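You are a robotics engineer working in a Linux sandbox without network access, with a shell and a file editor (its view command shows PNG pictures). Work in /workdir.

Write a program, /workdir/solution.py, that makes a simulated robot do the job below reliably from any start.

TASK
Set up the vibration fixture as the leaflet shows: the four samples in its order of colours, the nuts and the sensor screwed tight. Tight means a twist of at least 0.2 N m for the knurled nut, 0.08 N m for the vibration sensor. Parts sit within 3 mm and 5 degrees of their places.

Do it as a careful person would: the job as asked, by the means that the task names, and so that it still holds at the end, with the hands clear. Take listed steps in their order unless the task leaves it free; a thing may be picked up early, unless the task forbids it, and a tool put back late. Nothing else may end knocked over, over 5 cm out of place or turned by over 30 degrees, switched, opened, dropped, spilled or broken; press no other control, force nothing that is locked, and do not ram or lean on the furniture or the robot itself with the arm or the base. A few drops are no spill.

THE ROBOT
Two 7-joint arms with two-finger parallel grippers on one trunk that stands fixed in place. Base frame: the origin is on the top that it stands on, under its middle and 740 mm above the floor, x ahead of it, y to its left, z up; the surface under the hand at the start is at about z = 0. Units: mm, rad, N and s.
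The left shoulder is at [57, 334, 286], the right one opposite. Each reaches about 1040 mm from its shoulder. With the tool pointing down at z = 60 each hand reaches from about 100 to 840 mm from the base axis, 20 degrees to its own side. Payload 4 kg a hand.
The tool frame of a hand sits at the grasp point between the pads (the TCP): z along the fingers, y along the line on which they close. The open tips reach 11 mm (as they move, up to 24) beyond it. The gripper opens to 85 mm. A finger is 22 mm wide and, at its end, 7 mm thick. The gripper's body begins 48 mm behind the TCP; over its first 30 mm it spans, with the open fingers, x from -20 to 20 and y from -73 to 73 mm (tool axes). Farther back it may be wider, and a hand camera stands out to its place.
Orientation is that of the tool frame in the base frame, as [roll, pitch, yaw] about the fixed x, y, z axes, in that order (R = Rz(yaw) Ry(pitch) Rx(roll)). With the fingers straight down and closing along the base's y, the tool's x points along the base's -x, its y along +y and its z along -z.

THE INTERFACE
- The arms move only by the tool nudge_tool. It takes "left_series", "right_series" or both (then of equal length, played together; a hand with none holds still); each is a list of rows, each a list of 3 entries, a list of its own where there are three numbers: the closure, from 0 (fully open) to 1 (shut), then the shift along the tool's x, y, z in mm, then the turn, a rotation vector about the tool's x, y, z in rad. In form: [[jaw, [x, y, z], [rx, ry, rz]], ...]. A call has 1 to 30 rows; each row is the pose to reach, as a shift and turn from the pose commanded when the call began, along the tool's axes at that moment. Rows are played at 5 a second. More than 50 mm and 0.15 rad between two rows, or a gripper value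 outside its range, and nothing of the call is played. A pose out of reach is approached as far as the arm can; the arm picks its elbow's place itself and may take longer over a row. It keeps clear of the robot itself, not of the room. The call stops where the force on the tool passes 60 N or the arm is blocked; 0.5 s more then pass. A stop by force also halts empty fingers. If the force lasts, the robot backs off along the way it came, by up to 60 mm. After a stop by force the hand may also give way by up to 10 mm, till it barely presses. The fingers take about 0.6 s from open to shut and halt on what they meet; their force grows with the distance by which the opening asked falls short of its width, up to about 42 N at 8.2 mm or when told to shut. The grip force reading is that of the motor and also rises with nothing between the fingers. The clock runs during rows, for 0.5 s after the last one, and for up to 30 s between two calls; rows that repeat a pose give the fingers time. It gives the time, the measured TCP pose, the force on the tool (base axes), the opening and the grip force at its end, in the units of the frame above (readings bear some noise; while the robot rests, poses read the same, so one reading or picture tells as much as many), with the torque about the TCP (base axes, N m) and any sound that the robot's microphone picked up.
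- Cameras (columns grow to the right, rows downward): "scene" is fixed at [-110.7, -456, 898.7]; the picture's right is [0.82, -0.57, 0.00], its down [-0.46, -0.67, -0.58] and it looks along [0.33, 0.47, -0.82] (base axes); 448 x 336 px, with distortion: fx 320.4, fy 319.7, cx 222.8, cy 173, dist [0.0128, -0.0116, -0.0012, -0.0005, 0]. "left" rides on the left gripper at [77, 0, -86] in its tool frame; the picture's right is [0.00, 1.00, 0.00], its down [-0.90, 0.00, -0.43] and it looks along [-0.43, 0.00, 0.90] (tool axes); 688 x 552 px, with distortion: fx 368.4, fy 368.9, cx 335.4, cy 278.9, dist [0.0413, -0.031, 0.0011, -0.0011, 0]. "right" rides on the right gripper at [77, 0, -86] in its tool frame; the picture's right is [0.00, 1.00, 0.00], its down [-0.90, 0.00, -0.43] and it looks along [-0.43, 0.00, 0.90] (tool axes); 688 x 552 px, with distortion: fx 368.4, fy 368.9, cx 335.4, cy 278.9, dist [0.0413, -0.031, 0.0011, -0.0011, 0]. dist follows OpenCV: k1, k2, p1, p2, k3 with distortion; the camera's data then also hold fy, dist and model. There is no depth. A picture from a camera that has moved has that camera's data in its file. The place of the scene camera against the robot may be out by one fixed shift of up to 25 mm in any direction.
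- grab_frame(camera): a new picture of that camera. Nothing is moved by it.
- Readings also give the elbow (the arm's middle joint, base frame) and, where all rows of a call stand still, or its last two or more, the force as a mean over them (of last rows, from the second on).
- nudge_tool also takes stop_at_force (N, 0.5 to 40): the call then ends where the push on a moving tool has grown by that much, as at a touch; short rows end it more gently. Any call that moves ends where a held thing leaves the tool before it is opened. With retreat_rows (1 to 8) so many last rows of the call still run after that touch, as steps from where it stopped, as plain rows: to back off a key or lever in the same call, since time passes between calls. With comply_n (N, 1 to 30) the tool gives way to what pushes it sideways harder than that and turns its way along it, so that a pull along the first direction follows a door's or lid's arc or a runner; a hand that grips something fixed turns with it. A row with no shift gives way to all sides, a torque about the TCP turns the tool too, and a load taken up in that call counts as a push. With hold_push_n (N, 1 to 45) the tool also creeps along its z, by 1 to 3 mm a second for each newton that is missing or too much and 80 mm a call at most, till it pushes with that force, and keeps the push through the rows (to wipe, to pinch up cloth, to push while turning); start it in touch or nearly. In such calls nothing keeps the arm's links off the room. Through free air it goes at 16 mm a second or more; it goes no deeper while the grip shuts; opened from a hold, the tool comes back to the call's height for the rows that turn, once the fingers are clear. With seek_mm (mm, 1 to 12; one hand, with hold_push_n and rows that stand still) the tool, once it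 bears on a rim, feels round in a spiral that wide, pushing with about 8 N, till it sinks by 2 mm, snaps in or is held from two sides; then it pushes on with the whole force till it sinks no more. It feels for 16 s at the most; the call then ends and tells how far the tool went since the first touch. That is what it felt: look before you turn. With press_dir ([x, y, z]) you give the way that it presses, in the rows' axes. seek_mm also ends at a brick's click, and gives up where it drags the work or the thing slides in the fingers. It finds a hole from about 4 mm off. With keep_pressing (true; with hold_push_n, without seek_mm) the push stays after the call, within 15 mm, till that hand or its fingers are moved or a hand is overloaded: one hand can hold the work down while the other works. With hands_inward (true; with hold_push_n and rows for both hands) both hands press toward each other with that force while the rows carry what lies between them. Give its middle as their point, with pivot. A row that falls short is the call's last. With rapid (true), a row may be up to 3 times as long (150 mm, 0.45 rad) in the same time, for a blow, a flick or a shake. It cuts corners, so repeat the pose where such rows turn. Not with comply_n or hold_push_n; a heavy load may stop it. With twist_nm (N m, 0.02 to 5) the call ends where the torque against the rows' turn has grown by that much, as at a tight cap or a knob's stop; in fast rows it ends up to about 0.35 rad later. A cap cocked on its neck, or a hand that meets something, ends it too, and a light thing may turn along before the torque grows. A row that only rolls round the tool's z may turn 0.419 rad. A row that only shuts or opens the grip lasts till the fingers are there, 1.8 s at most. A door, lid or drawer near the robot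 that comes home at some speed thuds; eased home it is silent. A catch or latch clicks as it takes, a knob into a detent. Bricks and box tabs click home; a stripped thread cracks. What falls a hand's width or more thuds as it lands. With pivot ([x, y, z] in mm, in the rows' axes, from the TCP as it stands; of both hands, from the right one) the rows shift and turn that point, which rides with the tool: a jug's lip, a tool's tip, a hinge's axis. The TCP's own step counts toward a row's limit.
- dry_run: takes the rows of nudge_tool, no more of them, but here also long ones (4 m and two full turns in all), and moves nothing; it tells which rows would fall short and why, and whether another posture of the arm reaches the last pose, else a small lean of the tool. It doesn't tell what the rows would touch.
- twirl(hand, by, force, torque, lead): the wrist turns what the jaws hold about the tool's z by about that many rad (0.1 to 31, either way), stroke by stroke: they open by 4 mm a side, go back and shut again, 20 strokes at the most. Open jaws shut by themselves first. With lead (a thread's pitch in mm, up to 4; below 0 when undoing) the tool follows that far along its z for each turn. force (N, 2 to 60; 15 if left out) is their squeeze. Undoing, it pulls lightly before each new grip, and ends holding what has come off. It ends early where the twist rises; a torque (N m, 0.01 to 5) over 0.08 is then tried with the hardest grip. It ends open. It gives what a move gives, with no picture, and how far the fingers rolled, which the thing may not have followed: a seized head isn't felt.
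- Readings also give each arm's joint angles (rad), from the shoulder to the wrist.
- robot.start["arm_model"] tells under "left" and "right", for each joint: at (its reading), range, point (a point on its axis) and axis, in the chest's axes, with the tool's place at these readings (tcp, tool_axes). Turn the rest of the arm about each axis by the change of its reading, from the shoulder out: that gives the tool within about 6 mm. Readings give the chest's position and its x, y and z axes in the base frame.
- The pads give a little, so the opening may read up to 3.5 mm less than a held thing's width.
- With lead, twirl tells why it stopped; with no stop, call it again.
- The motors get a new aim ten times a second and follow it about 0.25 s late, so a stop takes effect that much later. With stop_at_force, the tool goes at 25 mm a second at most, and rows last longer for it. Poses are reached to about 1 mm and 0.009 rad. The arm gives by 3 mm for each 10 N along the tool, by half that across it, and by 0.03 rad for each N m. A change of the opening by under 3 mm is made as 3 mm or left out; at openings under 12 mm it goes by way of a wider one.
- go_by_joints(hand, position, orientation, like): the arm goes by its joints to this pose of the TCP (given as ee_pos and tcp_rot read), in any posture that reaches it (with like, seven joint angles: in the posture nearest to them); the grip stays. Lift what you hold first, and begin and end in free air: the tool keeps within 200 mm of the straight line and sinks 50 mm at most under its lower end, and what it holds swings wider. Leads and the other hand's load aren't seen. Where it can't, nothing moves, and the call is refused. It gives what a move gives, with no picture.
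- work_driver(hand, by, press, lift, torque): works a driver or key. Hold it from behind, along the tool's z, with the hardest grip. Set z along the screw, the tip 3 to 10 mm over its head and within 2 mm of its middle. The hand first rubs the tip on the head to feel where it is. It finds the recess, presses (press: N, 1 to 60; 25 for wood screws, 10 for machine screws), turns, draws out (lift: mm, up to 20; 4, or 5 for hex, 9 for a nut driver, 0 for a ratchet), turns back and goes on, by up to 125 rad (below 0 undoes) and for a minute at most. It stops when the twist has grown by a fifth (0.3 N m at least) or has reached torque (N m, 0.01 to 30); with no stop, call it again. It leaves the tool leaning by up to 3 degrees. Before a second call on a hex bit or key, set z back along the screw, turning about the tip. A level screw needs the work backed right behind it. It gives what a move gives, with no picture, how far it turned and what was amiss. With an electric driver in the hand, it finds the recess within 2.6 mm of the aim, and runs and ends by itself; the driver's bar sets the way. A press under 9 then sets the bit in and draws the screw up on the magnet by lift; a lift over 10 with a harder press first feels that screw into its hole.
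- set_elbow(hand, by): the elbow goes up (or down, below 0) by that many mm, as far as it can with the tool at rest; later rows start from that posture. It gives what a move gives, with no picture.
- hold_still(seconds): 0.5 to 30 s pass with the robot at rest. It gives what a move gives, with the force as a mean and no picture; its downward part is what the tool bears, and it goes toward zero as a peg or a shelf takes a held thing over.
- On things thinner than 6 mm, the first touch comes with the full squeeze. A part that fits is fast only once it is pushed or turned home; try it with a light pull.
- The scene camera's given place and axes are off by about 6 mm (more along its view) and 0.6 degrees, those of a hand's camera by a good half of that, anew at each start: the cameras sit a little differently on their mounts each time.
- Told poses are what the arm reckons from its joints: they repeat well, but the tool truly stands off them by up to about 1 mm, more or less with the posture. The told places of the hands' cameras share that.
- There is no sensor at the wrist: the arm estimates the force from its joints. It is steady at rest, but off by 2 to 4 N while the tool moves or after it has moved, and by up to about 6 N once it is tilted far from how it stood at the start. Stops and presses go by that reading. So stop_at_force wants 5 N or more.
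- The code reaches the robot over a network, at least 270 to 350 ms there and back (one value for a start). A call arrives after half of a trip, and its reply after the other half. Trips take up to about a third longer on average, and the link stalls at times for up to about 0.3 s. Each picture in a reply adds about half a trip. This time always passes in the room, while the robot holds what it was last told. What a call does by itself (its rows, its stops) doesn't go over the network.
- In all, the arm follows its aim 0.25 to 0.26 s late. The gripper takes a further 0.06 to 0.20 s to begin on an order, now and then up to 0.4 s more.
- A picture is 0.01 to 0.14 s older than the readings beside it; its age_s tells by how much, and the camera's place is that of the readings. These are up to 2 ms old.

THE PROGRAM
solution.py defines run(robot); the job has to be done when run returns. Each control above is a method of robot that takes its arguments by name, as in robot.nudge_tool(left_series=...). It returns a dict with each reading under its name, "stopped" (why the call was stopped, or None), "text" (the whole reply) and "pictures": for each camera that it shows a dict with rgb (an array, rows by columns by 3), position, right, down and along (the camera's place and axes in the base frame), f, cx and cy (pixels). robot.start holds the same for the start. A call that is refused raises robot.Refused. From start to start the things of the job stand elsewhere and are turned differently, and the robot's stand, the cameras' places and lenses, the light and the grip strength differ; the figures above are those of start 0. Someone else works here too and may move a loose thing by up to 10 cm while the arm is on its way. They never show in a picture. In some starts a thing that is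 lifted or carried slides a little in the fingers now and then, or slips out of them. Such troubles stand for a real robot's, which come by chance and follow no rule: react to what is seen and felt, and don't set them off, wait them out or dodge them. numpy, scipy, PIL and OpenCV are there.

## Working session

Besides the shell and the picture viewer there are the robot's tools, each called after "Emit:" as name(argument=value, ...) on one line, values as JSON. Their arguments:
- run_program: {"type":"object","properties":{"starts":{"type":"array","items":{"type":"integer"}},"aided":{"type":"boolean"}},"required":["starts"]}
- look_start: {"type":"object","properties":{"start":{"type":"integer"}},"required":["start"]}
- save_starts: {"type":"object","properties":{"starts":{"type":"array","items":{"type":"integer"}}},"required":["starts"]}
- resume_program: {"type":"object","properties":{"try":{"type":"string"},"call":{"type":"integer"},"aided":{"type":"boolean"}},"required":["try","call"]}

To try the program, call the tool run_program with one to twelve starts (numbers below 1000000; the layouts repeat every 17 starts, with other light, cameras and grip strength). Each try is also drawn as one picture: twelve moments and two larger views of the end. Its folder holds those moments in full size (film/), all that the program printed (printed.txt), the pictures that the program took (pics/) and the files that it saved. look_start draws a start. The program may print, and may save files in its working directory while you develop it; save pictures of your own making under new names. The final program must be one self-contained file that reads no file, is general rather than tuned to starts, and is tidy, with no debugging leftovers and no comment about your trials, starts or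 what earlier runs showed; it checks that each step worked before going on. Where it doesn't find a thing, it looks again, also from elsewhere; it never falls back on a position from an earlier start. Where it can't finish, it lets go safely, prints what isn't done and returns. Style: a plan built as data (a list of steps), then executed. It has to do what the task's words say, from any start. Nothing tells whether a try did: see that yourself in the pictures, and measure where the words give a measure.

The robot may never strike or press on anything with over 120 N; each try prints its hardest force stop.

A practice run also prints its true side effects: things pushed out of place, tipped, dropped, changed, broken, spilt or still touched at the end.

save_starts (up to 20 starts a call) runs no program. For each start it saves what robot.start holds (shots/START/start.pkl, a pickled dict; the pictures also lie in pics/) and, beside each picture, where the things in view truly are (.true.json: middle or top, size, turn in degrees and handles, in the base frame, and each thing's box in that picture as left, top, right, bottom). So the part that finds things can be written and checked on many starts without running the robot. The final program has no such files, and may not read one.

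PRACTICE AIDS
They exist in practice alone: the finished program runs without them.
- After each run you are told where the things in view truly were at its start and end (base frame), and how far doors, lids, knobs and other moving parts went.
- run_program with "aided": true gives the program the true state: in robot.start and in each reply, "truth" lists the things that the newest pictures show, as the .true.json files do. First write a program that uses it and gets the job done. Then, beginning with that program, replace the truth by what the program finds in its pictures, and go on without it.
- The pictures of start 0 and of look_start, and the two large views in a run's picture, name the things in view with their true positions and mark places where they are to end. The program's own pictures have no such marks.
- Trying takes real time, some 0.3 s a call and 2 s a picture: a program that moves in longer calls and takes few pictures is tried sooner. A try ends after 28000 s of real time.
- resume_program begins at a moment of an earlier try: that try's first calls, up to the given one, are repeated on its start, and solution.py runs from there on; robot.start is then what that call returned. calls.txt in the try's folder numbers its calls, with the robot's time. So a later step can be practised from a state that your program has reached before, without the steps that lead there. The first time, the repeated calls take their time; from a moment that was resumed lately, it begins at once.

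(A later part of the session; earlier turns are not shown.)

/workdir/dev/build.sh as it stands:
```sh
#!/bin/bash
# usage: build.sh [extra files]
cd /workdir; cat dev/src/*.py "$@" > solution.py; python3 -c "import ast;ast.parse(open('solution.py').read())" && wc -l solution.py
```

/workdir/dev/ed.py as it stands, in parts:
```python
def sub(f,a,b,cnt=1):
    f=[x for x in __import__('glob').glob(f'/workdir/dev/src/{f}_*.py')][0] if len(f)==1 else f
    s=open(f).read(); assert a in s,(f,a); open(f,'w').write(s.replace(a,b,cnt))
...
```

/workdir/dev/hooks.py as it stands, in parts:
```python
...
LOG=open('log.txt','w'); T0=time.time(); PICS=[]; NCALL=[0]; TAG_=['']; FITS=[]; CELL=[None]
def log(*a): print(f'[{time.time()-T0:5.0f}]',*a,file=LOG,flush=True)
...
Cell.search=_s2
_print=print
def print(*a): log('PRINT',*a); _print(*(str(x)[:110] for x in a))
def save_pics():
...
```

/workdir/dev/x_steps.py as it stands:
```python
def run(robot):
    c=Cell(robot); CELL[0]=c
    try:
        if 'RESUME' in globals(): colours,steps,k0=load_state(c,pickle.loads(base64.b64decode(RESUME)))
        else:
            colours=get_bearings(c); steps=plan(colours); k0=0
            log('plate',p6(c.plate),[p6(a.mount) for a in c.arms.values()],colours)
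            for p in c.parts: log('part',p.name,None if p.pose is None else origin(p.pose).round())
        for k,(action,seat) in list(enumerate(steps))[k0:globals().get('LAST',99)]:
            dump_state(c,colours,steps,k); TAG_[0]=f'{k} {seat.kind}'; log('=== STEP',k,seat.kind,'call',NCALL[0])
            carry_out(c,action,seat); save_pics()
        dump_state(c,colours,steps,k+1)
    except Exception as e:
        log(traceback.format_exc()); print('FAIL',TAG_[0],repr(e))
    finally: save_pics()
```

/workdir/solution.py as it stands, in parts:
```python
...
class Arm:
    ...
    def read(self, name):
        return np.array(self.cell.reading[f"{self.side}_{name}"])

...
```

```bash
cd /workdir && dev/build.sh dev/hooks.py dev/x_steps.py && cat dev/lib.py dev/resume.py dev/ed.py dev/sf.py dev/ev_plan.py && ls runs
```

```text
1982 solution.py
import glob,pickle,sys,json,time
for f in sorted(glob.glob('/workdir/dev/src/[a-d]*.py')): exec(compile(open(f).read(),f,'exec'))
from PIL import Image,ImageDraw
np.set_printoptions(precision=2,suppress=True,linewidth=200)
class A:
    def __init__(s,side,m=np.zeros(6)): s.side=side; s.mount=frame(m[:3],m[3:6]); s.table_colour=None
def mkview(p,arms,screens=[]):
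    h=p['hand'];r=p['reading']
    v=View(p,arms[h],frame(r[h+'_ee_pos'],Rotation.from_euler('xyz',r[h+'_tcp_rot']).as_rotvec()),r[h+'_grip_width'],screens); v.tag=p.get('tag'); return v
def overlay(v,shape,pose,size=480,pad=1.15,gamma=1,centre=None,half=None,draw=True,text=''):
    pts,_=shape.outline(apply(inv(pose),[v.eye])[0]); pts=apply(pose,pts); u=v.project(pts); ok=v.shows(pts)
    c=(u.min(0)+u.max(0))/2 if centre is None else v.project(np.array(centre,float)); h=int(max(np.ptp(u,axis=0))/2*pad)+3 if half is None else half
    x0,y0=int(c[0])-h,int(c[1])-h; z=size/(2*h)
    im=Image.fromarray((255*(v.rgb/255.)**gamma).astype(np.uint8)).crop((x0,y0,x0+2*h,y0+2*h)).resize((size,size),Image.BICUBIC); d=ImageDraw.Draw(im)
    if draw:
        for x,y in (u[ok]-[x0,y0]+.5)*z: d.ellipse((x-1,y-1,x+1,y+1),fill=(255,0,255))
    d.text((3,3),text,fill=(255,0,0))
    return im
def sheet(ims,out,cols):
    w,h=ims[0].size; W=Image.new('RGB',(w*cols,h*((len(ims)+cols-1)//cols)))
    for i,im in enumerate(ims): W.paste(im,((i%cols)*w,(i//cols)*h))
    W.save(out)
def truth_pose(t):
    n=t['name']; c=np.array(t['centre']); y=np.radians(t['yaw'])
    if 'mated' in n: return sample_shape(n.split()[0]), shift(c[0],c[1],13.5)@about(z=y+PI/2)
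    if n=='vee saddle': return SADDLE, shift(*c)@about(z=y)
    if n=='clamp bar': return BAR, shift(*c)@about(z=y)
    if n=='knurled nut': return NUT, shift(c[0],c[1],7.5)
    if n=='sensor block': return BLOCK, shift(c[0],c[1],10)@about(z=y)
    if n=='lot tag': return TAG, shift(c[0],c[1],30.5)@about(z=y)
    if n=='tag holder': return HOLDER, shift(c[0],c[1],0)@about(z=y)
    if n=='leaflet': return LEAFLET, shift(c[0],c[1],0)@about(z=y+PI/2)@shift(-96)
    if n=='vibration sensor': return SENSOR, shift(c[0],c[1],9.5)@about(z=y)@about(y=PI/2)@shift(z=-3.5)
def start_views(k):
    st=pickle.load(open(f'/workdir/shots/{k}/start.pkl','rb'))
    arms={h:A(h) for h in SIDE}
    V=[mkview(dict(st['pictures'][h],hand=h,reading=st),arms) for h in SIDE]
    T={}
    for h in('left','right','scene'):
        for t in json.load(open(f'/workdir/shots/{k}/pics/000_{h}.true.json'))['things']: T[t['name'],tuple(t['centre'])]=t
    return V,list(T.values())
for f in sorted(glob.glob('/workdir/dev/src/[e-z]*.py')): exec(compile(open(f).read(),f,'exec'))
def load_pics(run):
    P=pickle.load(open(f'/workdir/runs/{run}/pics.pkl','rb'))
    for p in P:
        if 'png' in p: p['rgb']=cv2.imdecode(p['png'],cv2.IMREAD_UNCHANGED)
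    return P
class Fake:
    class Refused(Exception): pass
    def __init__(s,r): s.start=r
def load_cell(run,index=-1):
    P=load_pics(run); d=pickle.load(open(f'/workdir/runs/{run}/cell.pkl','rb'))
    c=Cell(Fake(P[index]['reading'])); c.plate,c.leaflet=d['plate'],d['leaflet']; V=[]
    for h,m in d['mounts'].items(): c.arms[h].mount=m
    for p in P:
        if p['hand']=='scene': V.append(None); continue
        c.reading=p['reading']; a=c.arms[p['hand']]
        v=View(p,a,a.tool,a.opening,a.robot_around(at_rest=False)+a.links()[:2]); v.tag=p['tag']; v.reading=p['reading']; v.call=p['call']; v.truth=p['truth']; V.append(v)
    c.reading=P[index]['reading']
    c.truth=list({(t['name'],tuple(np.round(np.array(t['centre'])/8))):t for p in P for t in p['truth'] or []}.values())
    return c,V
def topmap(c,V,step=2.5):
    u,v=np.mgrid[560:-520:-step,800:-800:-step]; P=apply(c.plate,np.c_[u.ravel(),v.ravel(),np.full(u.size,-18.)])
    acc=np.zeros(u.shape+(3,)); W=np.zeros(u.shape)
    for w in V:
        px=w.project(P).reshape(u.shape+(2,)); ok=(px>3).all(-1)&(px<(684,548)).all(-1)
        d=norm(P-w.eye,axis=1).reshape(u.shape); wt=ok*read_at(w.sight(0,placed(c.leaflet,LEAFLET_STAND[:1])),px)*((w.eye[2]/d)**8*(300/d)**2)
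        acc+=wt[...,None]*read_at(w.rgb,px); W+=wt
    im=Image.fromarray((acc/(W[...,None]+1e-9)).astype(np.uint8)); d=ImageDraw.Draw(im)
    (f,r),(b,l)=TABLE_AREA; d.rectangle([(800-l)/step,(560-b)/step,(800-r)/step,(560-f)/step],outline='red')
    return im
NAMES={'vee saddle':'saddle','clamp bar':'bar','knurled nut':'nut','sensor block':'block','lot tag':'tag','vibration sensor':'sensor'}
def nm(t): return NAMES.get(t['name'],t['name'].replace('mated pair','sample'))
def truth_cell(k):
    V,T=start_views(k); st=pickle.load(open(f'/workdir/shots/{k}/start.pkl','rb'))
    c=Cell(Fake(st)); x,y,a={2:(249,-200,0),8:(250,100,0),15:(200,-130,0),6:(318,105,-45),16:(318,105,-45)}.get(k,(300,50,0))
    c.plate=shift(x,y,18)@about(z=np.radians(a)); c.leaflet=c.plate@shift(175,100,-18)
    for t in T:
        if t['name']=='leaflet': c.leaflet=truth_pose(t)[1]
        p=next((p for p in c.parts if p.name==nm(t) and p.pose is None),None)
        if p and all(q.pose is None or norm(origin(q.pose)-t['centre'])>12 for q in c.parts): p.pose=truth_pose(t)[1]
    return c
def draw_cell(c,s=0.55):
    im=Image.new('RGB',(int(1200*s),int(950*s)),'white'); d=ImageDraw.Draw(im)
    px=lambda P:np.c_[600-P[:,1],750-P[:,0]]*s
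    def poly(P,col): d.polygon([tuple(q) for q in cv2.convexHull(px(P).astype(np.float32))[:,0]],outline=col)
    for b in c.screens()+MAST+column('left')+column('right'):
        a=np.arange(16)*PI/8; P=apply(b.pose,np.array(list(itertools.product((-1,1),repeat=3)))*b.half)
        poly((P[:,None]+b.radius*np.c_[np.cos(a),np.sin(a),0*a]).reshape(-1,3),'grey')
    for p in c.parts:
        if p.pose is not None:
            for so in p.seen_as.solids: poly(apply(p.pose,so.points),{'steel':'purple','grey':'black','white':'cyan','yellow':'orange',None:'black'}.get(so.look,so.look))
    return im
def show_fits(run,idx,out='dev/m1.png',cols=3,scale=1.0):
    P=load_pics(run); F=pickle.load(open(f'/workdir/runs/{run}/fits.pkl','rb')); ims=[]
    for i in idx:
        p=P[i]; a=A(p['hand']); a.mount=p['mount']; v=mkview(p,{p['hand']:a})
        im=Image.fromarray(v.rgb).resize((int(688*scale),int(552*scale)),Image.BICUBIC); d=ImageDraw.Draw(im)
        for k,name,p0,p1,su,spread,axes,scr in F:
            if k==i:
                sh=globals().get(name) if name!='sample' else sample_shape('red')
                pts=apply(p1,sh.outline(apply(inv(p1),[v.eye])[0])[0]); pts=pts[v.shows(pts,[Box(*b) for b in scr])]
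                for x,y in (v.project(pts)+.5)*scale: d.point((x,y),fill=(255,0,255) if name!='PLATE' else (0,200,0))
        im=im.rotate(180); ImageDraw.Draw(im).text((3,3),f'{i} {p["tag"]}',fill='red'); ims.append(im)
    sheet(ims,out,cols)
def state_cell(run,k=0):
    S=pickle.load(open(f'/workdir/runs/{run}/states.pkl','rb'))[k]; P=load_pics(run)
    c=Cell(Fake(min(P,key=lambda p:abs(p['call']-S['call']))['reading']))
    c.plate,c.leaflet,c.holder=S['plate'],S['leaflet'],S['holder']
    for h,a in c.arms.items(): a.mount,a.table_colour,a.closure=S['arms'][h]
    for p,(p.pose,p.last_seen,p.handled,p.fitted,bare) in zip(c.parts,S['parts']):
        if bare: p.seen_as=p.shape
    return c
import sys,pickle,base64
S=pickle.load(open(f'/workdir/runs/{sys.argv[1]}/states.pkl','rb'))[int(sys.argv[2])]
open('/workdir/dev/resume_data.py','w').write(f'RESUME={base64.b64encode(pickle.dumps(S))!r}\nLAST={sys.argv[3] if len(sys.argv)>3 else 99}\n'); print('resume at call',S['call'])
def sub(f,a,b,cnt=1):
    f=[x for x in __import__('glob').glob(f'/workdir/dev/src/{f}_*.py')][0] if len(f)==1 else f
    s=open(f).read(); assert a in s,(f,a); open(f,'w').write(s.replace(a,b,cnt))
def between(f,a,b,new):
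    f=[x for x in __import__('glob').glob(f'/workdir/dev/src/{f}_*.py')][0] if len(f)==1 else f
    s=open(f).read(); i=s.index(a); j=s.index(b,i+1) if b else len(s); open(f,'w').write(s[:i]+new+s[j:])
exec(open('dev/lib.py').read())
idx=[int(a) for a in sys.argv[2:]]; n=len(idx)
show_fits(sys.argv[1],idx,cols=min(n,3) if n<=9 else 4,scale=1.0 if n<=6 else 0.7 if n<=9 else 0.6)
exec(open('dev/lib.py').read())
for k in sys.argv[1:]:
    if k.isdigit(): c=truth_cell(int(k))
    else: c=state_cell(k)
    out=[]; t0=time.time()
    for act,seat in plan(['red','blue','white','green']):
        if act is tighten: continue
        if not any(p.name==seat.kind and not p.fitted and p.pose is not None for p in c.parts): out.append(seat.kind[:4]+'?'); continue
        s=seat.kind[:4]
        try:
            for _ in range(4):
                t=time.time(); p,m=next_move(c,seat); s+=f':{m.arm.side[0]}{p.grips.index(m.grip)}={m.cost:.0f}'+(f'({time.time()-t:.0f}s)' if time.time()-t>3 else '')
                if m.stop is None: break
                p.pose=m.stop; p.handled=True
            if ':' in s[5:] or m.cost>5: out.append(s)
        except Trouble as e:
            p=next(p for p in c.parts if p.name==seat.kind and not p.fitted and p.pose is not None); out.append(s+f' FAIL{origin(p.pose).round()}')
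        p.pose=c.plate@seat.pose; p.fitted=True; seat.part=p
    print(k,' '.join(out),f'{time.time()-t0:.0f}s',flush=True)
002_start10
003_start10
004_start10
005_start10
006_start10
007_start17
007_start19
008_start18
008_start21
008_start22
008_start23
008_start24
008_start25
008_start28
008_start32
008_start33
008_start36
009_start0
009_start11
009_start13
```

Emit:
run_program(starts=[0,1,5,13])

```text
start 0: the program crashed; ended at 1 s after 1 calls; force stops 0; side effects: none; picture: runs/010_start0/film.png
truly, at the start (base frame, mm): vee saddle middle [334.0, 217.0, 10.0], turned -11.0 degrees; clamp bar middle [255.0, 345.0, 6.0], turned -175.0 degrees; vee saddle middle [341.0, 291.0, 10.0], turned -179.0 degrees; clamp bar middle [261.0, 453.0, 6.0], turned 21.0 degrees; red mated pair middle [502.0, -163.0, 13.0], turned -161.0 degrees; blue mated pair middle [392.0, -77.0, 13.0], turned -78.0 degrees; white mated pair middle [378.0, -377.0, 13.0], turned 162.0 degrees; green mated pair middle [212.0, -388.0, 13.0], turned -180.0 degrees; sensor block middle [367.0, -256.0, 14.0], turned 75.0 degrees; lot tag middle [294.0, -258.0, 31.0], turned -103.0 degrees; knurled nut middle [434.0, 33.0, 8.0], turned 129.0 degrees; knurled nut middle [166.0, -154.0, 8.0], turned 117.0 degrees; knurled nut middle [154.0, 19.0, 8.0], turned -65.0 degrees; knurled nut middle [259.0, -116.0, 8.0], turned 171.0 degrees; vibration sensor middle [394.0, -151.0, 9.0], turned 163.0 degrees; leaflet middle [583.0, 151.0, 133.0], turned -92.0 degrees
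truly, at the end (base frame, mm): vee saddle middle [334.0, 217.0, 10.0], turned -11.0 degrees; clamp bar middle [255.0, 345.0, 6.0], turned -175.0 degrees; vee saddle middle [341.0, 291.0, 10.0], turned -179.0 degrees; clamp bar middle [261.0, 453.0, 6.0], turned 21.0 degrees; red mated pair middle [502.0, -163.0, 13.0], turned -161.0 degrees; blue mated pair middle [392.0, -77.0, 13.0], turned -78.0 degrees; white mated pair middle [378.0, -377.0, 13.0], turned 162.0 degrees; green mated pair middle [212.0, -388.0, 13.0], turned -180.0 degrees; sensor block middle [367.0, -256.0, 14.0], turned 75.0 degrees; lot tag middle [294.0, -258.0, 31.0], turned -103.0 degrees; knurled nut middle [434.0, 33.0, 8.0], turned 129.0 degrees; knurled nut middle [166.0, -154.0, 8.0], turned 117.0 degrees; knurled nut middle [154.0, 19.0, 8.0], turned -65.0 degrees; knurled nut middle [259.0, -116.0, 8.0], turned 171.0 degrees; vibration sensor middle [394.0, -151.0, 9.0], turned 163.0 degrees; leaflet middle [583.0, 151.0, 133.0], turned -92.0 degrees
Traceback (most recent call last):
  File "solution.py", line 1973, in run
    colours=get_bearings(c); steps=plan(colours); k0=0
  File "solution.py", line 1866, in get_bearings
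    arm.rise(385)
    ~~~~~~~~^^^^^
  File "solution.py", line 955, in rise
    self.line(shift(z=height - origin(self.aim)[2]) @ self.aim)
    ~~~~~~~~~^^^^^^^^^^^^^^^^^^^^^^^^^^^^^^^^^^^^^^^^^^^^^^^^^^
  File "solution.py", line 853, in line
    return self.play(glide(self.aim, *goals, step=step), **options)
           ~~~~~~~~~^^^^^^^^^^^^^^^^^^^^^^^^^^^^^^^^^^^^^^^^^^^^^^^
  File "solution.py", line 840, in play
    reply = self.cell.call("nudge_tool", **self.rows(piece), **options)
  File "solution.py", line 1910, in _logged
    log(NCALL[0],control[:5],n,opts or '',f"t={r['time_s']:.0f}",np.array(r[h+'_ee_pos']),'F',np.array(r[h+'_wrist_force']),'M',np.array(r[h+'_moment']),'w',r[h+'_grip_width'],extra.replace('\n',' '))
    ~~~^^^^^^^^^^^^^^^^^^^^^^^^^^^^^^^^^^^^^^^^^^^^^^^^^^^^^^^^^^^^^^^^^^^^^^^^^^^^^^^^^^^^^^^^^^^^^^^^^^^^^^^^^^^^^^^^^^^^^^^^^^^^^^^^^^^^^^^^^^^^^^^^^^^^^^^^^^^^^^^^^^^^^^^^^^^^^^^^^^^^^^^^^^^^^^^^^
  File "solution.py", line 1892, in log
    def log(*a): print(f'[{time.time()-T0:5.0f}]',*a,file=LOG,flush=True)
                 ~~~~~^^^^^^^^^^^^^^^^^^^^^^^^^^^^^^^^^^^^^^^^^^^^^^^^^^^
TypeError: print() got an unexpected keyword argument 'file'

During handling of the above exception, another exception occurred:

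Traceback (most recent call last):
  File "solution.py", line 1981, in run
    log(traceback.format_exc()); print('FAIL',TAG_[0],repr(e))
    ~~~^^^^^^^^^^^^^^^^^^^^^^^^
  File "solution.py", line 1892, in log
    def log(*a): print(f'[{time.time()-T0:5.0f}]',*a,file=LOG,flush=True)
                 ~~~~~^^^^^^^^^^^^^^^^^^^^^^^^^^^^^^^^^^^^^^^^^^^^^^^^^^^
TypeError: print() got an unexpected keyword argument 'file'

start 1: the program crashed; ended at 1 s after 1 calls; force stops 0; side effects: none; picture: runs/010_start1/film.png
truly, at the start (base frame, mm): vee saddle middle [274.0, 233.0, 10.0], turned -15.0 degrees; clamp bar middle [288.0, 352.0, 6.0], turned -2.0 degrees; vee saddle middle [241.0, 301.0, 10.0], turned -1.0 degrees; clamp bar middle [324.0, 446.0, 6.0], turned 5.0 degrees; red mated pair middle [377.0, -396.0, 13.0], turned 85.0 degrees; blue mated pair middle [425.0, -198.0, 13.0], turned 176.0 degrees; white mated pair middle [310.0, -322.0, 13.0], turned -86.0 degrees; green mated pair middle [315.0, -162.0, 13.0], turned -31.0 degrees; sensor block middle [29.0, -188.0, 14.0], turned 172.0 degrees; lot tag middle [447.0, -319.0, 31.0], turned -82.0 degrees; knurled nut middle [141.0, -349.0, 8.0], turned -98.0 degrees; knurled nut middle [135.0, -257.0, 8.0], turned -113.0 degrees; knurled nut middle [433.0, -48.0, 8.0], turned -55.0 degrees; knurled nut middle [146.0, -110.0, 8.0], turned -84.0 degrees; vibration sensor middle [100.0, 4.0, 9.0], turned -113.0 degrees; tag holder middle [447.0, -319.0, 12.0], turned -82.0 degrees
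truly, at the end (base frame, mm): vee saddle middle [274.0, 233.0, 10.0], turned -15.0 degrees; clamp bar middle [288.0, 352.0, 6.0], turned -2.0 degrees; vee saddle middle [241.0, 301.0, 10.0], turned -1.0 degrees; clamp bar middle [324.0, 446.0, 6.0], turned 5.0 degrees; red mated pair middle [377.0, -396.0, 13.0], turned 85.0 degrees; blue mated pair middle [425.0, -198.0, 13.0], turned 176.0 degrees; white mated pair middle [310.0, -322.0, 13.0], turned -86.0 degrees; green mated pair middle [315.0, -162.0, 13.0], turned -31.0 degrees; sensor block middle [29.0, -188.0, 14.0], turned 172.0 degrees; lot tag middle [447.0, -319.0, 31.0], turned -82.0 degrees; knurled nut middle [141.0, -349.0, 8.0], turned -98.0 degrees; knurled nut middle [135.0, -257.0, 8.0], turned -113.0 degrees; knurled nut middle [433.0, -48.0, 8.0], turned -55.0 degrees; knurled nut middle [146.0, -110.0, 8.0], turned -84.0 degrees; vibration sensor middle [100.0, 4.0, 9.0], turned -113.0 degrees; tag holder middle [447.0, -319.0, 12.0], turned -82.0 degrees
Traceback (most recent call last):
  File "solution.py", line 1973, in run
    colours=get_bearings(c); steps=plan(colours); k0=0
  File "solution.py", line 1866, in get_bearings
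    arm.rise(385)
    ~~~~~~~~^^^^^
  File "solution.py", line 955, in rise
    self.line(shift(z=height - origin(self.aim)[2]) @ self.aim)
    ~~~~~~~~~^^^^^^^^^^^^^^^^^^^^^^^^^^^^^^^^^^^^^^^^^^^^^^^^^^
  File "solution.py", line 853, in line
    return self.play(glide(self.aim, *goals, step=step), **options)
           ~~~~~~~~~^^^^^^^^^^^^^^^^^^^^^^^^^^^^^^^^^^^^^^^^^^^^^^^
  File "solution.py", line 840, in play
    reply = self.cell.call("nudge_tool", **self.rows(piece), **options)
  File "solution.py", line 1910, in _logged
    log(NCALL[0],control[:5],n,opts or '',f"t={r['time_s']:.0f}",np.array(r[h+'_ee_pos']),'F',np.array(r[h+'_wrist_force']),'M',np.array(r[h+'_moment']),'w',r[h+'_grip_width'],extra.replace('\n',' '))
    ~~~^^^^^^^^^^^^^^^^^^^^^^^^^^^^^^^^^^^^^^^^^^^^^^^^^^^^^^^^^^^^^^^^^^^^^^^^^^^^^^^^^^^^^^^^^^^^^^^^^^^^^^^^^^^^^^^^^^^^^^^^^^^^^^^^^^^^^^^^^^^^^^^^^^^^^^^^^^^^^^^^^^^^^^^^^^^^^^^^^^^^^^^^^^^^^^^^^
  File "solution.py", line 1892, in log
    def log(*a): print(f'[{time.time()-T0:5.0f}]',*a,file=LOG,flush=True)
                 ~~~~~^^^^^^^^^^^^^^^^^^^^^^^^^^^^^^^^^^^^^^^^^^^^^^^^^^^
TypeError: print() got an unexpected keyword argument 'file'

During handling of the above exception, another exception occurred:

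Traceback (most recent call last):
  File "solution.py", line 1981, in run
    log(traceback.format_exc()); print('FAIL',TAG_[0],repr(e))
    ~~~^^^^^^^^^^^^^^^^^^^^^^^^
  File "solution.py", line 1892, in log
    def log(*a): print(f'[{time.time()-T0:5.0f}]',*a,file=LOG,flush=True)
                 ~~~~~^^^^^^^^^^^^^^^^^^^^^^^^^^^^^^^^^^^^^^^^^^^^^^^^^^^
TypeError: print() got an unexpected keyword argument 'file'

start 5: the program crashed; ended at 1 s after 1 calls; force stops 0; side effects: none; picture: runs/010_start5/film.png
truly, at the start (base frame, mm): vee saddle middle [189.0, 212.0, 10.0], turned 178.0 degrees; clamp bar middle [321.0, 346.0, 6.0], turned -1.0 degrees; vee saddle middle [272.0, 285.0, 10.0], turned -1.0 degrees; clamp bar middle [229.0, 444.0, 6.0], turned -165.0 degrees; red mated pair middle [277.0, -201.0, 13.0], turned -16.0 degrees; blue mated pair middle [33.0, -177.0, 13.0], turned -40.0 degrees; white mated pair middle [482.0, -281.0, 13.0], turned -176.0 degrees; green mated pair middle [381.0, -395.0, 13.0], turned -72.0 degrees; sensor block middle [405.0, 136.0, 14.0], turned 154.0 degrees; lot tag middle [390.0, -300.0, 31.0], turned -80.0 degrees; knurled nut middle [406.0, -92.0, 8.0], turned 107.0 degrees; knurled nut middle [77.0, -25.0, 8.0], turned -83.0 degrees; knurled nut middle [116.0, 36.0, 8.0], turned 28.0 degrees; knurled nut middle [253.0, -315.0, 8.0], turned 115.0 degrees; vibration sensor middle [136.0, -263.0, 9.0], turned 55.0 degrees; tag holder middle [390.0, -300.0, 12.0], turned -80.0 degrees
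truly, at the end (base frame, mm): vee saddle middle [189.0, 212.0, 10.0], turned 178.0 degrees; clamp bar middle [321.0, 346.0, 6.0], turned -1.0 degrees; vee saddle middle [272.0, 285.0, 10.0], turned -1.0 degrees; clamp bar middle [229.0, 444.0, 6.0], turned -165.0 degrees; red mated pair middle [277.0, -201.0, 13.0], turned -16.0 degrees; blue mated pair middle [33.0, -177.0, 13.0], turned -40.0 degrees; white mated pair middle [482.0, -281.0, 13.0], turned -176.0 degrees; green mated pair middle [381.0, -395.0, 13.0], turned -72.0 degrees; sensor block middle [405.0, 136.0, 14.0], turned 154.0 degrees; lot tag middle [390.0, -300.0, 31.0], turned -80.0 degrees; knurled nut middle [406.0, -92.0, 8.0], turned 107.0 degrees; knurled nut middle [77.0, -25.0, 8.0], turned -83.0 degrees; knurled nut middle [116.0, 36.0, 8.0], turned 28.0 degrees; knurled nut middle [253.0, -315.0, 8.0], turned 115.0 degrees; vibration sensor middle [136.0, -263.0, 9.0], turned 55.0 degrees; tag holder middle [390.0, -300.0, 12.0], turned -80.0 degrees
Traceback (most recent call last):
  File "solution.py", line 1973, in run
    colours=get_bearings(c); steps=plan(colours); k0=0
  File "solution.py", line 1866, in get_bearings
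    arm.rise(385)
    ~~~~~~~~^^^^^
  File "solution.py", line 955, in rise
    self.line(shift(z=height - origin(self.aim)[2]) @ self.aim)
    ~~~~~~~~~^^^^^^^^^^^^^^^^^^^^^^^^^^^^^^^^^^^^^^^^^^^^^^^^^^
  File "solution.py", line 853, in line
    return self.play(glide(self.aim, *goals, step=step), **options)
           ~~~~~~~~~^^^^^^^^^^^^^^^^^^^^^^^^^^^^^^^^^^^^^^^^^^^^^^^
  File "solution.py", line 840, in play
    reply = self.cell.call("nudge_tool", **self.rows(piece), **options)
  File "solution.py", line 1910, in _logged
    log(NCALL[0],control[:5],n,opts or '',f"t={r['time_s']:.0f}",np.array(r[h+'_ee_pos']),'F',np.array(r[h+'_wrist_force']),'M',np.array(r[h+'_moment']),'w',r[h+'_grip_width'],extra.replace('\n',' '))
    ~~~^^^^^^^^^^^^^^^^^^^^^^^^^^^^^^^^^^^^^^^^^^^^^^^^^^^^^^^^^^^^^^^^^^^^^^^^^^^^^^^^^^^^^^^^^^^^^^^^^^^^^^^^^^^^^^^^^^^^^^^^^^^^^^^^^^^^^^^^^^^^^^^^^^^^^^^^^^^^^^^^^^^^^^^^^^^^^^^^^^^^^^^^^^^^^^^^^
  File "solution.py", line 1892, in log
    def log(*a): print(f'[{time.time()-T0:5.0f}]',*a,file=LOG,flush=True)
                 ~~~~~^^^^^^^^^^^^^^^^^^^^^^^^^^^^^^^^^^^^^^^^^^^^^^^^^^^
TypeError: print() got an unexpected keyword argument 'file'

During handling of the above exception, another exception occurred:

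Traceback (most recent call last):
  File "solution.py", line 1981, in run
    log(traceback.format_exc()); print('FAIL',TAG_[0],repr(e))
    ~~~^^^^^^^^^^^^^^^^^^^^^^^^
  File "solution.py", line 1892, in log
    def log(*a): print(f'[{time.time()-T0:5.0f}]',*a,file=LOG,flush=True)
                 ~~~~~^^^^^^^^^^^^^^^^^^^^^^^^^^^^^^^^^^^^^^^^^^^^^^^^^^^
TypeError: print() got an unexpected keyword argument 'file'

start 13: the program crashed; ended at 2 s after 1 calls; force stops 0; side effects: none; picture: runs/010_start13/film.png
truly, at the start (base frame, mm): vee saddle middle [226.0, 212.0, 10.0], turned 180.0 degrees; clamp bar middle [333.0, 352.0, 6.0], turned -4.0 degrees; vee saddle middle [241.0, 285.0, 10.0], turned -10.0 degrees; clamp bar middle [244.0, 475.0, 6.0], turned 17.0 degrees; red mated pair middle [469.0, -237.0, 13.0], turned 169.0 degrees; blue mated pair middle [210.0, -399.0, 13.0], turned 54.0 degrees; white mated pair middle [237.0, -275.0, 13.0], turned 55.0 degrees; green mated pair middle [484.0, -391.0, 13.0], turned 55.0 degrees; sensor block middle [129.0, 6.0, 14.0], turned -169.0 degrees; lot tag middle [392.0, -257.0, 31.0], turned -96.0 degrees; knurled nut middle [147.0, -78.0, 8.0], turned 142.0 degrees; knurled nut middle [399.0, -56.0, 8.0], turned 55.0 degrees; knurled nut middle [236.0, -132.0, 8.0], turned -50.0 degrees; knurled nut middle [394.0, -156.0, 8.0], turned -119.0 degrees; vibration sensor middle [409.0, 173.0, 9.0], turned 78.0 degrees; leaflet middle [573.0, 136.0, 133.0], turned -92.0 degrees
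truly, at the end (base frame, mm): vee saddle middle [226.0, 212.0, 10.0], turned 180.0 degrees; clamp bar middle [333.0, 352.0, 6.0], turned -4.0 degrees; vee saddle middle [241.0, 285.0, 10.0], turned -10.0 degrees; clamp bar middle [244.0, 475.0, 6.0], turned 17.0 degrees; red mated pair middle [469.0, -237.0, 13.0], turned 169.0 degrees; blue mated pair middle [210.0, -399.0, 13.0], turned 54.0 degrees; white mated pair middle [237.0, -275.0, 13.0], turned 55.0 degrees; green mated pair middle [484.0, -391.0, 13.0], turned 55.0 degrees; sensor block middle [129.0, 6.0, 14.0], turned -169.0 degrees; lot tag middle [392.0, -257.0, 31.0], turned -96.0 degrees; knurled nut middle [147.0, -78.0, 8.0], turned 142.0 degrees; knurled nut middle [399.0, -56.0, 8.0], turned 55.0 degrees; knurled nut middle [236.0, -132.0, 8.0], turned -50.0 degrees; knurled nut middle [394.0, -156.0, 8.0], turned -119.0 degrees; vibration sensor middle [409.0, 173.0, 9.0], turned 78.0 degrees; leaflet middle [573.0, 136.0, 133.0], turned -92.0 degrees
Traceback (most recent call last):
  File "solution.py", line 1973, in run
    colours=get_bearings(c); steps=plan(colours); k0=0
  File "solution.py", line 1866, in get_bearings
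    arm.rise(385)
    ~~~~~~~~^^^^^
  File "solution.py", line 955, in rise
    self.line(shift(z=height - origin(self.aim)[2]) @ self.aim)
    ~~~~~~~~~^^^^^^^^^^^^^^^^^^^^^^^^^^^^^^^^^^^^^^^^^^^^^^^^^^
  File "solution.py", line 853, in line
    return self.play(glide(self.aim, *goals, step=step), **options)
           ~~~~~~~~~^^^^^^^^^^^^^^^^^^^^^^^^^^^^^^^^^^^^^^^^^^^^^^^
  File "solution.py", line 840, in play
    reply = self.cell.call("nudge_tool", **self.rows(piece), **options)
  File "solution.py", line 1910, in _logged
    log(NCALL[0],control[:5],n,opts or '',f"t={r['time_s']:.0f}",np.array(r[h+'_ee_pos']),'F',np.array(r[h+'_wrist_force']),'M',np.array(r[h+'_moment']),'w',r[h+'_grip_width'],extra.replace('\n',' '))
    ~~~^^^^^^^^^^^^^^^^^^^^^^^^^^^^^^^^^^^^^^^^^^^^^^^^^^^^^^^^^^^^^^^^^^^^^^^^^^^^^^^^^^^^^^^^^^^^^^^^^^^^^^^^^^^^^^^^^^^^^^^^^^^^^^^^^^^^^^^^^^^^^^^^^^^^^^^^^^^^^^^^^^^^^^^^^^^^^^^^^^^^^^^^^^^^^^^^^
  File "solution.py", line 1892, in log
    def log(*a): print(f'[{time.time()-T0:5.0f}]',*a,file=LOG,flush=True)
                 ~~~~~^^^^^^^^^^^^^^^^^^^^^^^^^^^^^^^^^^^^^^^^^^^^^^^^^^^
TypeError: print() got an unexpected keyword argument 'file'

During handling of the above exception, another exception occurred:

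Traceback (most recent call last):
  File "solution.py", line 1981, in run
    log(traceback.format_exc()); print('FAIL',TAG_[0],repr(e))
    ~~~^^^^^^^^^^^^^^^^^^^^^^^^
  File "solution.py", line 1892, in log
    def log(*a): print(f'[{time.time()-T0:5.0f}]',*a,file=LOG,flush=True)
                 ~~~~~^^^^^^^^^^^^^^^^^^^^^^^^^^^^^^^^^^^^^^^^^^^^^^^^^^^
TypeError: print() got an unexpected keyword argument 'file'
```

```bash
cd /workdir && python3 - <<'E'
exec(open('dev/ed.py').read())
sub('dev/hooks.py',"def log(*a): print(f'[{time.time()-T0:5.0f}]',*a,file=LOG,flush=True)","_print=print\ndef log(*a): _print(f'[{time.time()-T0:5.0f}]',*a,file=LOG,flush=True)")
sub('dev/hooks.py',"_print=print\ndef print(*a)","def print(*a)")
E
dev/build.sh dev/hooks.py dev/x_steps.py; python3 -m pyflakes solution.py 2>&1 | head
```

```text
1982 solution.py
python3.13: No module named pyflakes
```

Emit:
run_program(starts=[0,1,5,13])

```text
start 0: the program ran to its end; ended at 624 s after 321 calls; force stops 0; side effects: none; picture: runs/011_start0/film.png
truly, at the start (base frame, mm): vee saddle middle [334.0, 217.0, 10.0], turned -11.0 degrees; clamp bar middle [255.0, 345.0, 6.0], turned -175.0 degrees; vee saddle middle [341.0, 291.0, 10.0], turned -179.0 degrees; clamp bar middle [261.0, 453.0, 6.0], turned 21.0 degrees; red mated pair middle [502.0, -163.0, 13.0], turned -161.0 degrees; blue mated pair middle [392.0, -77.0, 13.0], turned -78.0 degrees; white mated pair middle [378.0, -377.0, 13.0], turned 162.0 degrees; green mated pair middle [212.0, -388.0, 13.0], turned -180.0 degrees; sensor block middle [367.0, -256.0, 14.0], turned 75.0 degrees; lot tag middle [294.0, -258.0, 31.0], turned -103.0 degrees; knurled nut middle [434.0, 33.0, 8.0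], turned 129.0 degrees; knurled nut middle [166.0, -154.0, 8.0], turned 117.0 degrees; knurled nut middle [154.0, 19.0, 8.0], turned -65.0 degrees; knurled nut middle [259.0, -116.0, 8.0], turned 171.0 degrees; vibration sensor middle [394.0, -151.0, 9.0], turned 163.0 degrees; leaflet middle [583.0, 151.0, 133.0], turned -92.0 degrees
truly, at the end (base frame, mm): vee saddle middle [332.0, 51.0, 28.0], turned -90.0 degrees; clamp bar middle [269.0, 50.0, 56.0], turned -90.0 degrees; vee saddle middle [268.0, 51.0, 28.0], turned -90.0 degrees; clamp bar middle [333.0, 50.0, 56.0], turned 90.0 degrees; red mated pair middle [299.0, 114.0, 41.0], turned -90.0 degrees; blue mated pair middle [300.0, 72.0, 41.0], turned -90.0 degrees; white mated pair middle [300.0, 30.0, 41.0], turned -90.0 degrees; green mated pair middle [300.0, -12.0, 41.0], turned -90.0 degrees; knurled nut middle [434.0, 33.0, 8.0], turned 129.0 degrees; knurled nut middle [166.0, -154.0, 8.0], turned 117.0 degrees; knurled nut middle [154.0, 19.0, 8.0], turned -65.0 degrees; knurled nut middle [332.0, 146.0, 76.0], turned 85.0 degrees; vibration sensor middle [394.0, -151.0, 9.0], turned 163.0 degrees; leaflet middle [583.0, 151.0, 133.0], turned -92.0 degrees
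saddle: the saddle is no longer where it was
nut: nudge_tool was refused: row 1 steps farther than a row can; nothing moved
FAIL 8 nut Trouble('the left arm stopped in row 4 (left hand): the held thing left the tool; the commanded pose is now th

start 1: the program ran to its end; ended at 582 s after 299 calls; force stops 0; side effects: none; picture: runs/011_start1/film.png
truly, at the start (base frame, mm): vee saddle middle [274.0, 233.0, 10.0], turned -15.0 degrees; clamp bar middle [288.0, 352.0, 6.0], turned -2.0 degrees; vee saddle middle [241.0, 301.0, 10.0], turned -1.0 degrees; clamp bar middle [324.0, 446.0, 6.0], turned 5.0 degrees; red mated pair middle [377.0, -396.0, 13.0], turned 85.0 degrees; blue mated pair middle [425.0, -198.0, 13.0], turned 176.0 degrees; white mated pair middle [310.0, -322.0, 13.0], turned -86.0 degrees; green mated pair middle [315.0, -162.0, 13.0], turned -31.0 degrees; sensor block middle [29.0, -188.0, 14.0], turned 172.0 degrees; lot tag middle [447.0, -319.0, 31.0], turned -82.0 degrees; knurled nut middle [141.0, -349.0, 8.0], turned -98.0 degrees; knurled nut middle [135.0, -257.0, 8.0], turned -113.0 degrees; knurled nut middle [433.0, -48.0, 8.0], turned -55.0 degrees; knurled nut middle [146.0, -110.0, 8.0], turned -84.0 degrees; vibration sensor middle [100.0, 4.0, 9.0], turned -113.0 degrees; tag holder middle [447.0, -319.0, 12.0], turned -82.0 degrees
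truly, at the end (base frame, mm): vee saddle middle [332.0, 51.0, 28.0], turned -90.0 degrees; clamp bar middle [268.0, 50.0, 56.0], turned -90.0 degrees; vee saddle middle [268.0, 51.0, 28.0], turned -90.0 degrees; clamp bar middle [332.0, 50.0, 56.0], turned -90.0 degrees; red mated pair middle [299.0, 114.0, 41.0], turned -90.0 degrees; blue mated pair middle [299.0, 72.0, 41.0], turned -90.0 degrees; white mated pair middle [302.0, 30.0, 41.0], turned 90.0 degrees; green mated pair middle [300.0, -12.0, 41.0], turned 90.0 degrees; sensor block middle [29.0, -188.0, 14.0], turned 172.0 degrees; lot tag middle [447.0, -319.0, 31.0], turned -82.0 degrees; knurled nut middle [141.0, -349.0, 8.0], turned -98.0 degrees; knurled nut middle [135.0, -257.0, 8.0], turned -113.0 degrees; knurled nut middle [332.0, 146.0, 76.0], turned 93.0 degrees; knurled nut middle [146.0, -110.0, 8.0], turned -84.0 degrees; vibration sensor middle [100.0, 4.0, 9.0], turned -113.0 degrees; leaflet middle [588.0, 158.0, 133.0], turned -90.0 degrees
saddle: the saddle is no longer where it was
nut: nudge_tool was refused: row 1 steps farther than a row can; nothing moved
FAIL 8 nut Trouble('the left arm stopped in row 4 (left hand): the held thing left the tool; the commanded pose is now th

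start 5: the program ran to its end; ended at 584 s after 311 calls; force stops 0; side effects: none; picture: runs/011_start5/film.png
truly, at the start (base frame, mm): vee saddle middle [189.0, 212.0, 10.0], turned 178.0 degrees; clamp bar middle [321.0, 346.0, 6.0], turned -1.0 degrees; vee saddle middle [272.0, 285.0, 10.0], turned -1.0 degrees; clamp bar middle [229.0, 444.0, 6.0], turned -165.0 degrees; red mated pair middle [277.0, -201.0, 13.0], turned -16.0 degrees; blue mated pair middle [33.0, -177.0, 13.0], turned -40.0 degrees; white mated pair middle [482.0, -281.0, 13.0], turned -176.0 degrees; green mated pair middle [381.0, -395.0, 13.0], turned -72.0 degrees; sensor block middle [405.0, 136.0, 14.0], turned 154.0 degrees; lot tag middle [390.0, -300.0, 31.0], turned -80.0 degrees; knurled nut middle [406.0, -92.0, 8.0], turned 107.0 degrees; knurled nut middle [77.0, -25.0, 8.0], turned -83.0 degrees; knurled nut middle [116.0, 36.0, 8.0], turned 28.0 degrees; knurled nut middle [253.0, -315.0, 8.0], turned 115.0 degrees; vibration sensor middle [136.0, -263.0, 9.0], turned 55.0 degrees; tag holder middle [390.0, -300.0, 12.0], turned -80.0 degrees
truly, at the end (base frame, mm): vee saddle middle [332.0, 51.0, 28.0], turned 90.0 degrees; clamp bar middle [331.0, 50.0, 56.0], turned 90.0 degrees; vee saddle middle [268.0, 51.0, 28.0], turned -90.0 degrees; clamp bar middle [268.0, 50.0, 56.0], turned -90.0 degrees; red mated pair middle [300.0, 114.0, 41.0], turned 90.0 degrees; blue mated pair middle [301.0, 72.0, 41.0], turned 90.0 degrees; white mated pair middle [301.0, 30.0, 41.0], turned -90.0 degrees; green mated pair middle [300.0, -12.0, 41.0], turned 90.0 degrees; sensor block middle [405.0, 136.0, 14.0], turned 154.0 degrees; knurled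 nut middle [332.0, 146.0, 76.0], turned -2.0 degrees; knurled nut middle [77.0, -25.0, 8.0], turned -83.0 degrees; knurled nut middle [116.0, 36.0, 8.0], turned 28.0 degrees; knurled nut middle [253.0, -315.0, 8.0], turned 115.0 degrees; vibration sensor middle [136.0, -263.0, 9.0], turned 55.0 degrees; leaflet middle [559.0, 64.0, 133.0], turned -89.0 degrees
saddle: the saddle is no longer where it was
nut: nudge_tool was refused: row 1 steps farther than a row can; nothing moved
FAIL 8 nut Trouble('the left arm stopped in row 3 (left hand): the held thing left the tool; the commanded pose is now th

start 13: the program ran to its end; ended at 638 s after 335 calls; force stops 0; side effects: none; picture: runs/011_start13/film.png
truly, at the start (base frame, mm): vee saddle middle [226.0, 212.0, 10.0], turned 180.0 degrees; clamp bar middle [333.0, 352.0, 6.0], turned -4.0 degrees; vee saddle middle [241.0, 285.0, 10.0], turned -10.0 degrees; clamp bar middle [244.0, 475.0, 6.0], turned 17.0 degrees; red mated pair middle [469.0, -237.0, 13.0], turned 169.0 degrees; blue mated pair middle [210.0, -399.0, 13.0], turned 54.0 degrees; white mated pair middle [237.0, -275.0, 13.0], turned 55.0 degrees; green mated pair middle [484.0, -391.0, 13.0], turned 55.0 degrees; sensor block middle [129.0, 6.0, 14.0], turned -169.0 degrees; lot tag middle [392.0, -257.0, 31.0], turned -96.0 degrees; knurled nut middle [147.0, -78.0, 8.0], turned 142.0 degrees; knurled nut middle [399.0, -56.0, 8.0], turned 55.0 degrees; knurled nut middle [236.0, -132.0, 8.0], turned -50.0 degrees; knurled nut middle [394.0, -156.0, 8.0], turned -119.0 degrees; vibration sensor middle [409.0, 173.0, 9.0], turned 78.0 degrees; leaflet middle [573.0, 136.0, 133.0], turned -92.0 degrees
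truly, at the end (base frame, mm): vee saddle middle [332.0, 51.0, 28.0], turned 90.0 degrees; clamp bar middle [268.0, 50.0, 56.0], turned 90.0 degrees; vee saddle middle [268.0, 51.0, 28.0], turned -90.0 degrees; clamp bar middle [331.0, 50.0, 56.0], turned 90.0 degrees; red mated pair middle [300.0, 114.0, 41.0], turned -90.0 degrees; blue mated pair middle [300.0, 72.0, 41.0], turned -90.0 degrees; white mated pair middle [300.0, 30.0, 41.0], turned 90.0 degrees; green mated pair middle [300.0, -12.0, 41.0], turned 90.0 degrees; lot tag middle [392.0, -257.0, 31.0], turned -96.0 degrees; knurled nut middle [399.0, -56.0, 8.0], turned 55.0 degrees; knurled nut middle [332.0, 146.0, 76.0], turned -152.0 degrees; knurled nut middle [394.0, -156.0, 8.0], turned -119.0 degrees; vibration sensor middle [409.0, 173.0, 9.0], turned 78.0 degrees; leaflet middle [573.0, 136.0, 133.0], turned -92.0 degrees; tag holder middle [392.0, -257.0, 12.0], turned -96.0 degrees
bar: the bar is no longer where it was
bar: the left arm stopped in row 6 (left hand): the held thing left the tool; the commanded pose is now the me
nut: nudge_tool was refused: row 1 steps farther than a row can; nothing moved
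FAIL 8 nut Trouble('the left arm stopped in row 3 (left hand): the held thing left the tool; the commanded pose is now th
```

```bash
cd /workdir; awk '/=== STEP 8/,0' runs/011_start0/log.txt | cut -c1-260 | head -90
```

```text
[  554] === STEP 8 nut call 295
[  555]   move cost 1.0 stop False 1s
[  555] > take left nut [ 260. -115.    8.] grip 0
[  557] 297 nudge l5  t=586 [ 260.4 -115.2   91.5] F [-0.1  0.5  0.4] M [-0.06  0.12 -0.05] w 85.3 
[  557] 298 PIC 76 left
[  558]     fit NUT [-0.08  0.41  0.  ] [ 0.    0.   -1.23] 0.80
[  558]     fit NUT [-0.08  0.4   0.  ] [ 0.    0.   -1.24] 0.80
[  559] 299 nudge l2  t=588 [ 260.4 -115.3   92.5] F [-0.3  0.8  0.3] M [-0.06  0.   -0.12] w 40.3 
[  560] 300 nudge l6 {'stop_at_force': 10.0} t=592 [ 259.5 -115.    47.5] F [0.  0.8 1.5] M [-0.18 -0.04  0.19] w 40.3 
[  561] 301 nudge l5 {'stop_at_force': 10.0} t=593 [ 260.3 -114.9   27.6] F [-0.9  0.7  1.9] M [-0.06 -0.14  0.15] w 40.3 
[  562] 302 PIC 77 left
[  562]     fit NUT [-0.66 -0.18  0.26] [-0.01 -0.65  0.  ] 0.98
[  564] 303 nudge l2  t=596 [ 260.7 -114.7   27.7] F [-1.1  0.3  2.1] M [-0.15 -0.18  0.05] w 25.6 
[  566] 304 nudge l6  t=598 [ 260.  -115.2   92.5] F [ 0.3  0.4 -1.1] M [-0.01 -0.09 -0.29] w 25.6 
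[  566] 305 PIC 78 left
[  567]     fit NUT [-0.07 -1.13 -0.42] [-0.01 -0.77 -0.  ] 0.79
[  570] 307 nudge l11  t=602 [331.3 145.  119.1] F [ 0.2 -0.1  1.3] M [-0.11 -0.31  0.07] w 25.6 
[  570] > line_up 
[  571] 308 PIC 79 left
[  571]     fit NUT [0.13 0.34 0.94] [ 0.    0.49 -0.  ] 0.96
[  571]     fit PLATE [0.3  0.51 0.8 ] [-0.02  0.08  0.28] 0.81
[  572] 309 nudge l2  t=604 [332.4 145.2 104.2] F [0.2 0.7 1.2] M [-0.12 -0.07 -0.07] w 25.6 
[  573] 310 PIC 80 left
[  573]     fit NUT [-0.27 -0.17  0.35] [-0.   -0.27 -0.  ] 0.94
[  573]     fit PLATE [0.25 0.68 0.24] [0.02 0.19 0.35] 0.78
[  574] 311 nudge l1  t=605 [332.5 145.2 104.4] F [0.4 0.8 1.1] M [-0.14 -0.05 -0.06] w 25.6 
[  575] 312 nudge l5 {'stop_at_force': 7.0} t=607 [331.9 146.   98.2] F [-1.7  1.1  0.1] M [-0.22 -0.23 -0.09] w 25.6 
[  579] 313 nudge l17  t=612 [332.  146.   96.4] F [ 1.2 -3.   0.2] M [ 0.09 -0.06  0.13] w 25.6 
[  580] 314 nudge l2  t=613 [332.  147.6  96.3] F [-0.1 -0.4  0.3] M [ 0.05 -0.08  0.04] w 34.6 
[  581] 315 nudge l2  t=614 [332.  147.6  96.3] F [ 0.  -0.2  0.5] M [ 0.04 -0.08  0.04] w 34.6 
[  581] 316 nudge l1  t=616 [332.3 146.7  98.8] F [0.1 0.6 0.2] M [-0.13  0.01 -0.02] w 34.6 
[  583] 317 nudge l13  t=620 [332.  146.5  99.2] F [0.  1.1 1.2] M [-0.11 -0.14 -0.07] w 34.6 
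[  584] 318 PIC 81 left
[  584]     fit PLATE [0.19 0.33 0.47] [ 0.06 -0.01  0.18] 0.67
[  584]     fit NUT [-0.08  0.04 -3.22] [-0.  0. -0.] 0.91
[  584]   HEIGHT 10.30 -> 7.08 range -2.0 2.2
[  585] 319 nudge l2  t=622 [332.3 146.9  99.5] F [0.  0.9 1. ] M [-0.02 -0.11 -0.09] w 25.6 
[  586] 320 nudge_tool REFUSED nudge_tool was refused: row 1 steps farther than a row can; nothing moved
[  586] PRINT nut: nudge_tool was refused: row 1 steps farther than a row can; nothing moved
[  586] > recover 
[  587] 321 nudge l6  t=623 [332.1 147.2 131.5] F [-0.4  1.4 -0.6] M [-0.26 -0.11 -0.18] w 22.7 : [6.283, -2.618] stopped in row 4 (left hand): the held thing left the tool; the commanded pose is now the measured one
[  587] < TROUBLE recover the left arm stopped in row 4 (left hand): the held thing left the tool; the commanded pose is now the measured one
[  587] Traceback (most recent call last):
  File "solution.py", line 1147, in call
    reply = getattr(self.robot, control)(**arguments)
           ~~~~~~~~~~~~^^
Refused: row 1 steps farther than a row can; nothing moved

The above exception was the direct cause of the following exception:

Traceback (most recent call last):
  File "solution.py", line 1879, in carry_out
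    return action(cell, seat)
  File "solution.py", line 1811, in screw_on
    hand.run_down(0.6)
    ~~~~~~~~~~~~~^^^^^
  File "solution.py", line 1793, in run_down
    self.stroke(self.height - goal)
    ~~~~~~~~~~~^^^^^^^^^^^^^^^^^^^^
  File "solution.py", line 1777, in stroke
    stopped = self.roll(self.angle + angle, angle * self.seat.pitch / (2 * PI), twist_nm=0.15)
  File "solution.py", line 1762, in roll
    stopped = self.arm.play(np.array([self.tool(self.angle + share * (goal - self.angle), self.height - share * sink)
  File "solution.py", line 840, in play
    reply = self.cell.call("nudge_tool", **self.rows(piece), **options)
  File "solution.py", line 1899, in _logged
    try: r=_call(s,control,**k)
           ~~~~~^^^^^^^^^^^^^^^
  File "solution.py", line 1149, in call
    raise Trouble(f"{control} was refused: {refusal}") from refusal
<run_path>.Trouble: nudge_tool was refused: row 1 steps farther than a row can; nothing moved

During handling of the above exception, another exception occurred:

Traceback (most recent call last):
  File "solution.py", line 1978, in run
    carry_out(c,action,seat); save_pics()
    ~~~~~~~~~^^^^^^^^^^^^^^^
  File "solution.py", line 1882, in carry_out
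    recover(cell)
    ~~~~~~~^^^^^^
  File "solution.py", line 1931, in g
    try: return f(*a,**k)
                ~^^^^^^^^
  File "solution.py", line 1634, in recover
```

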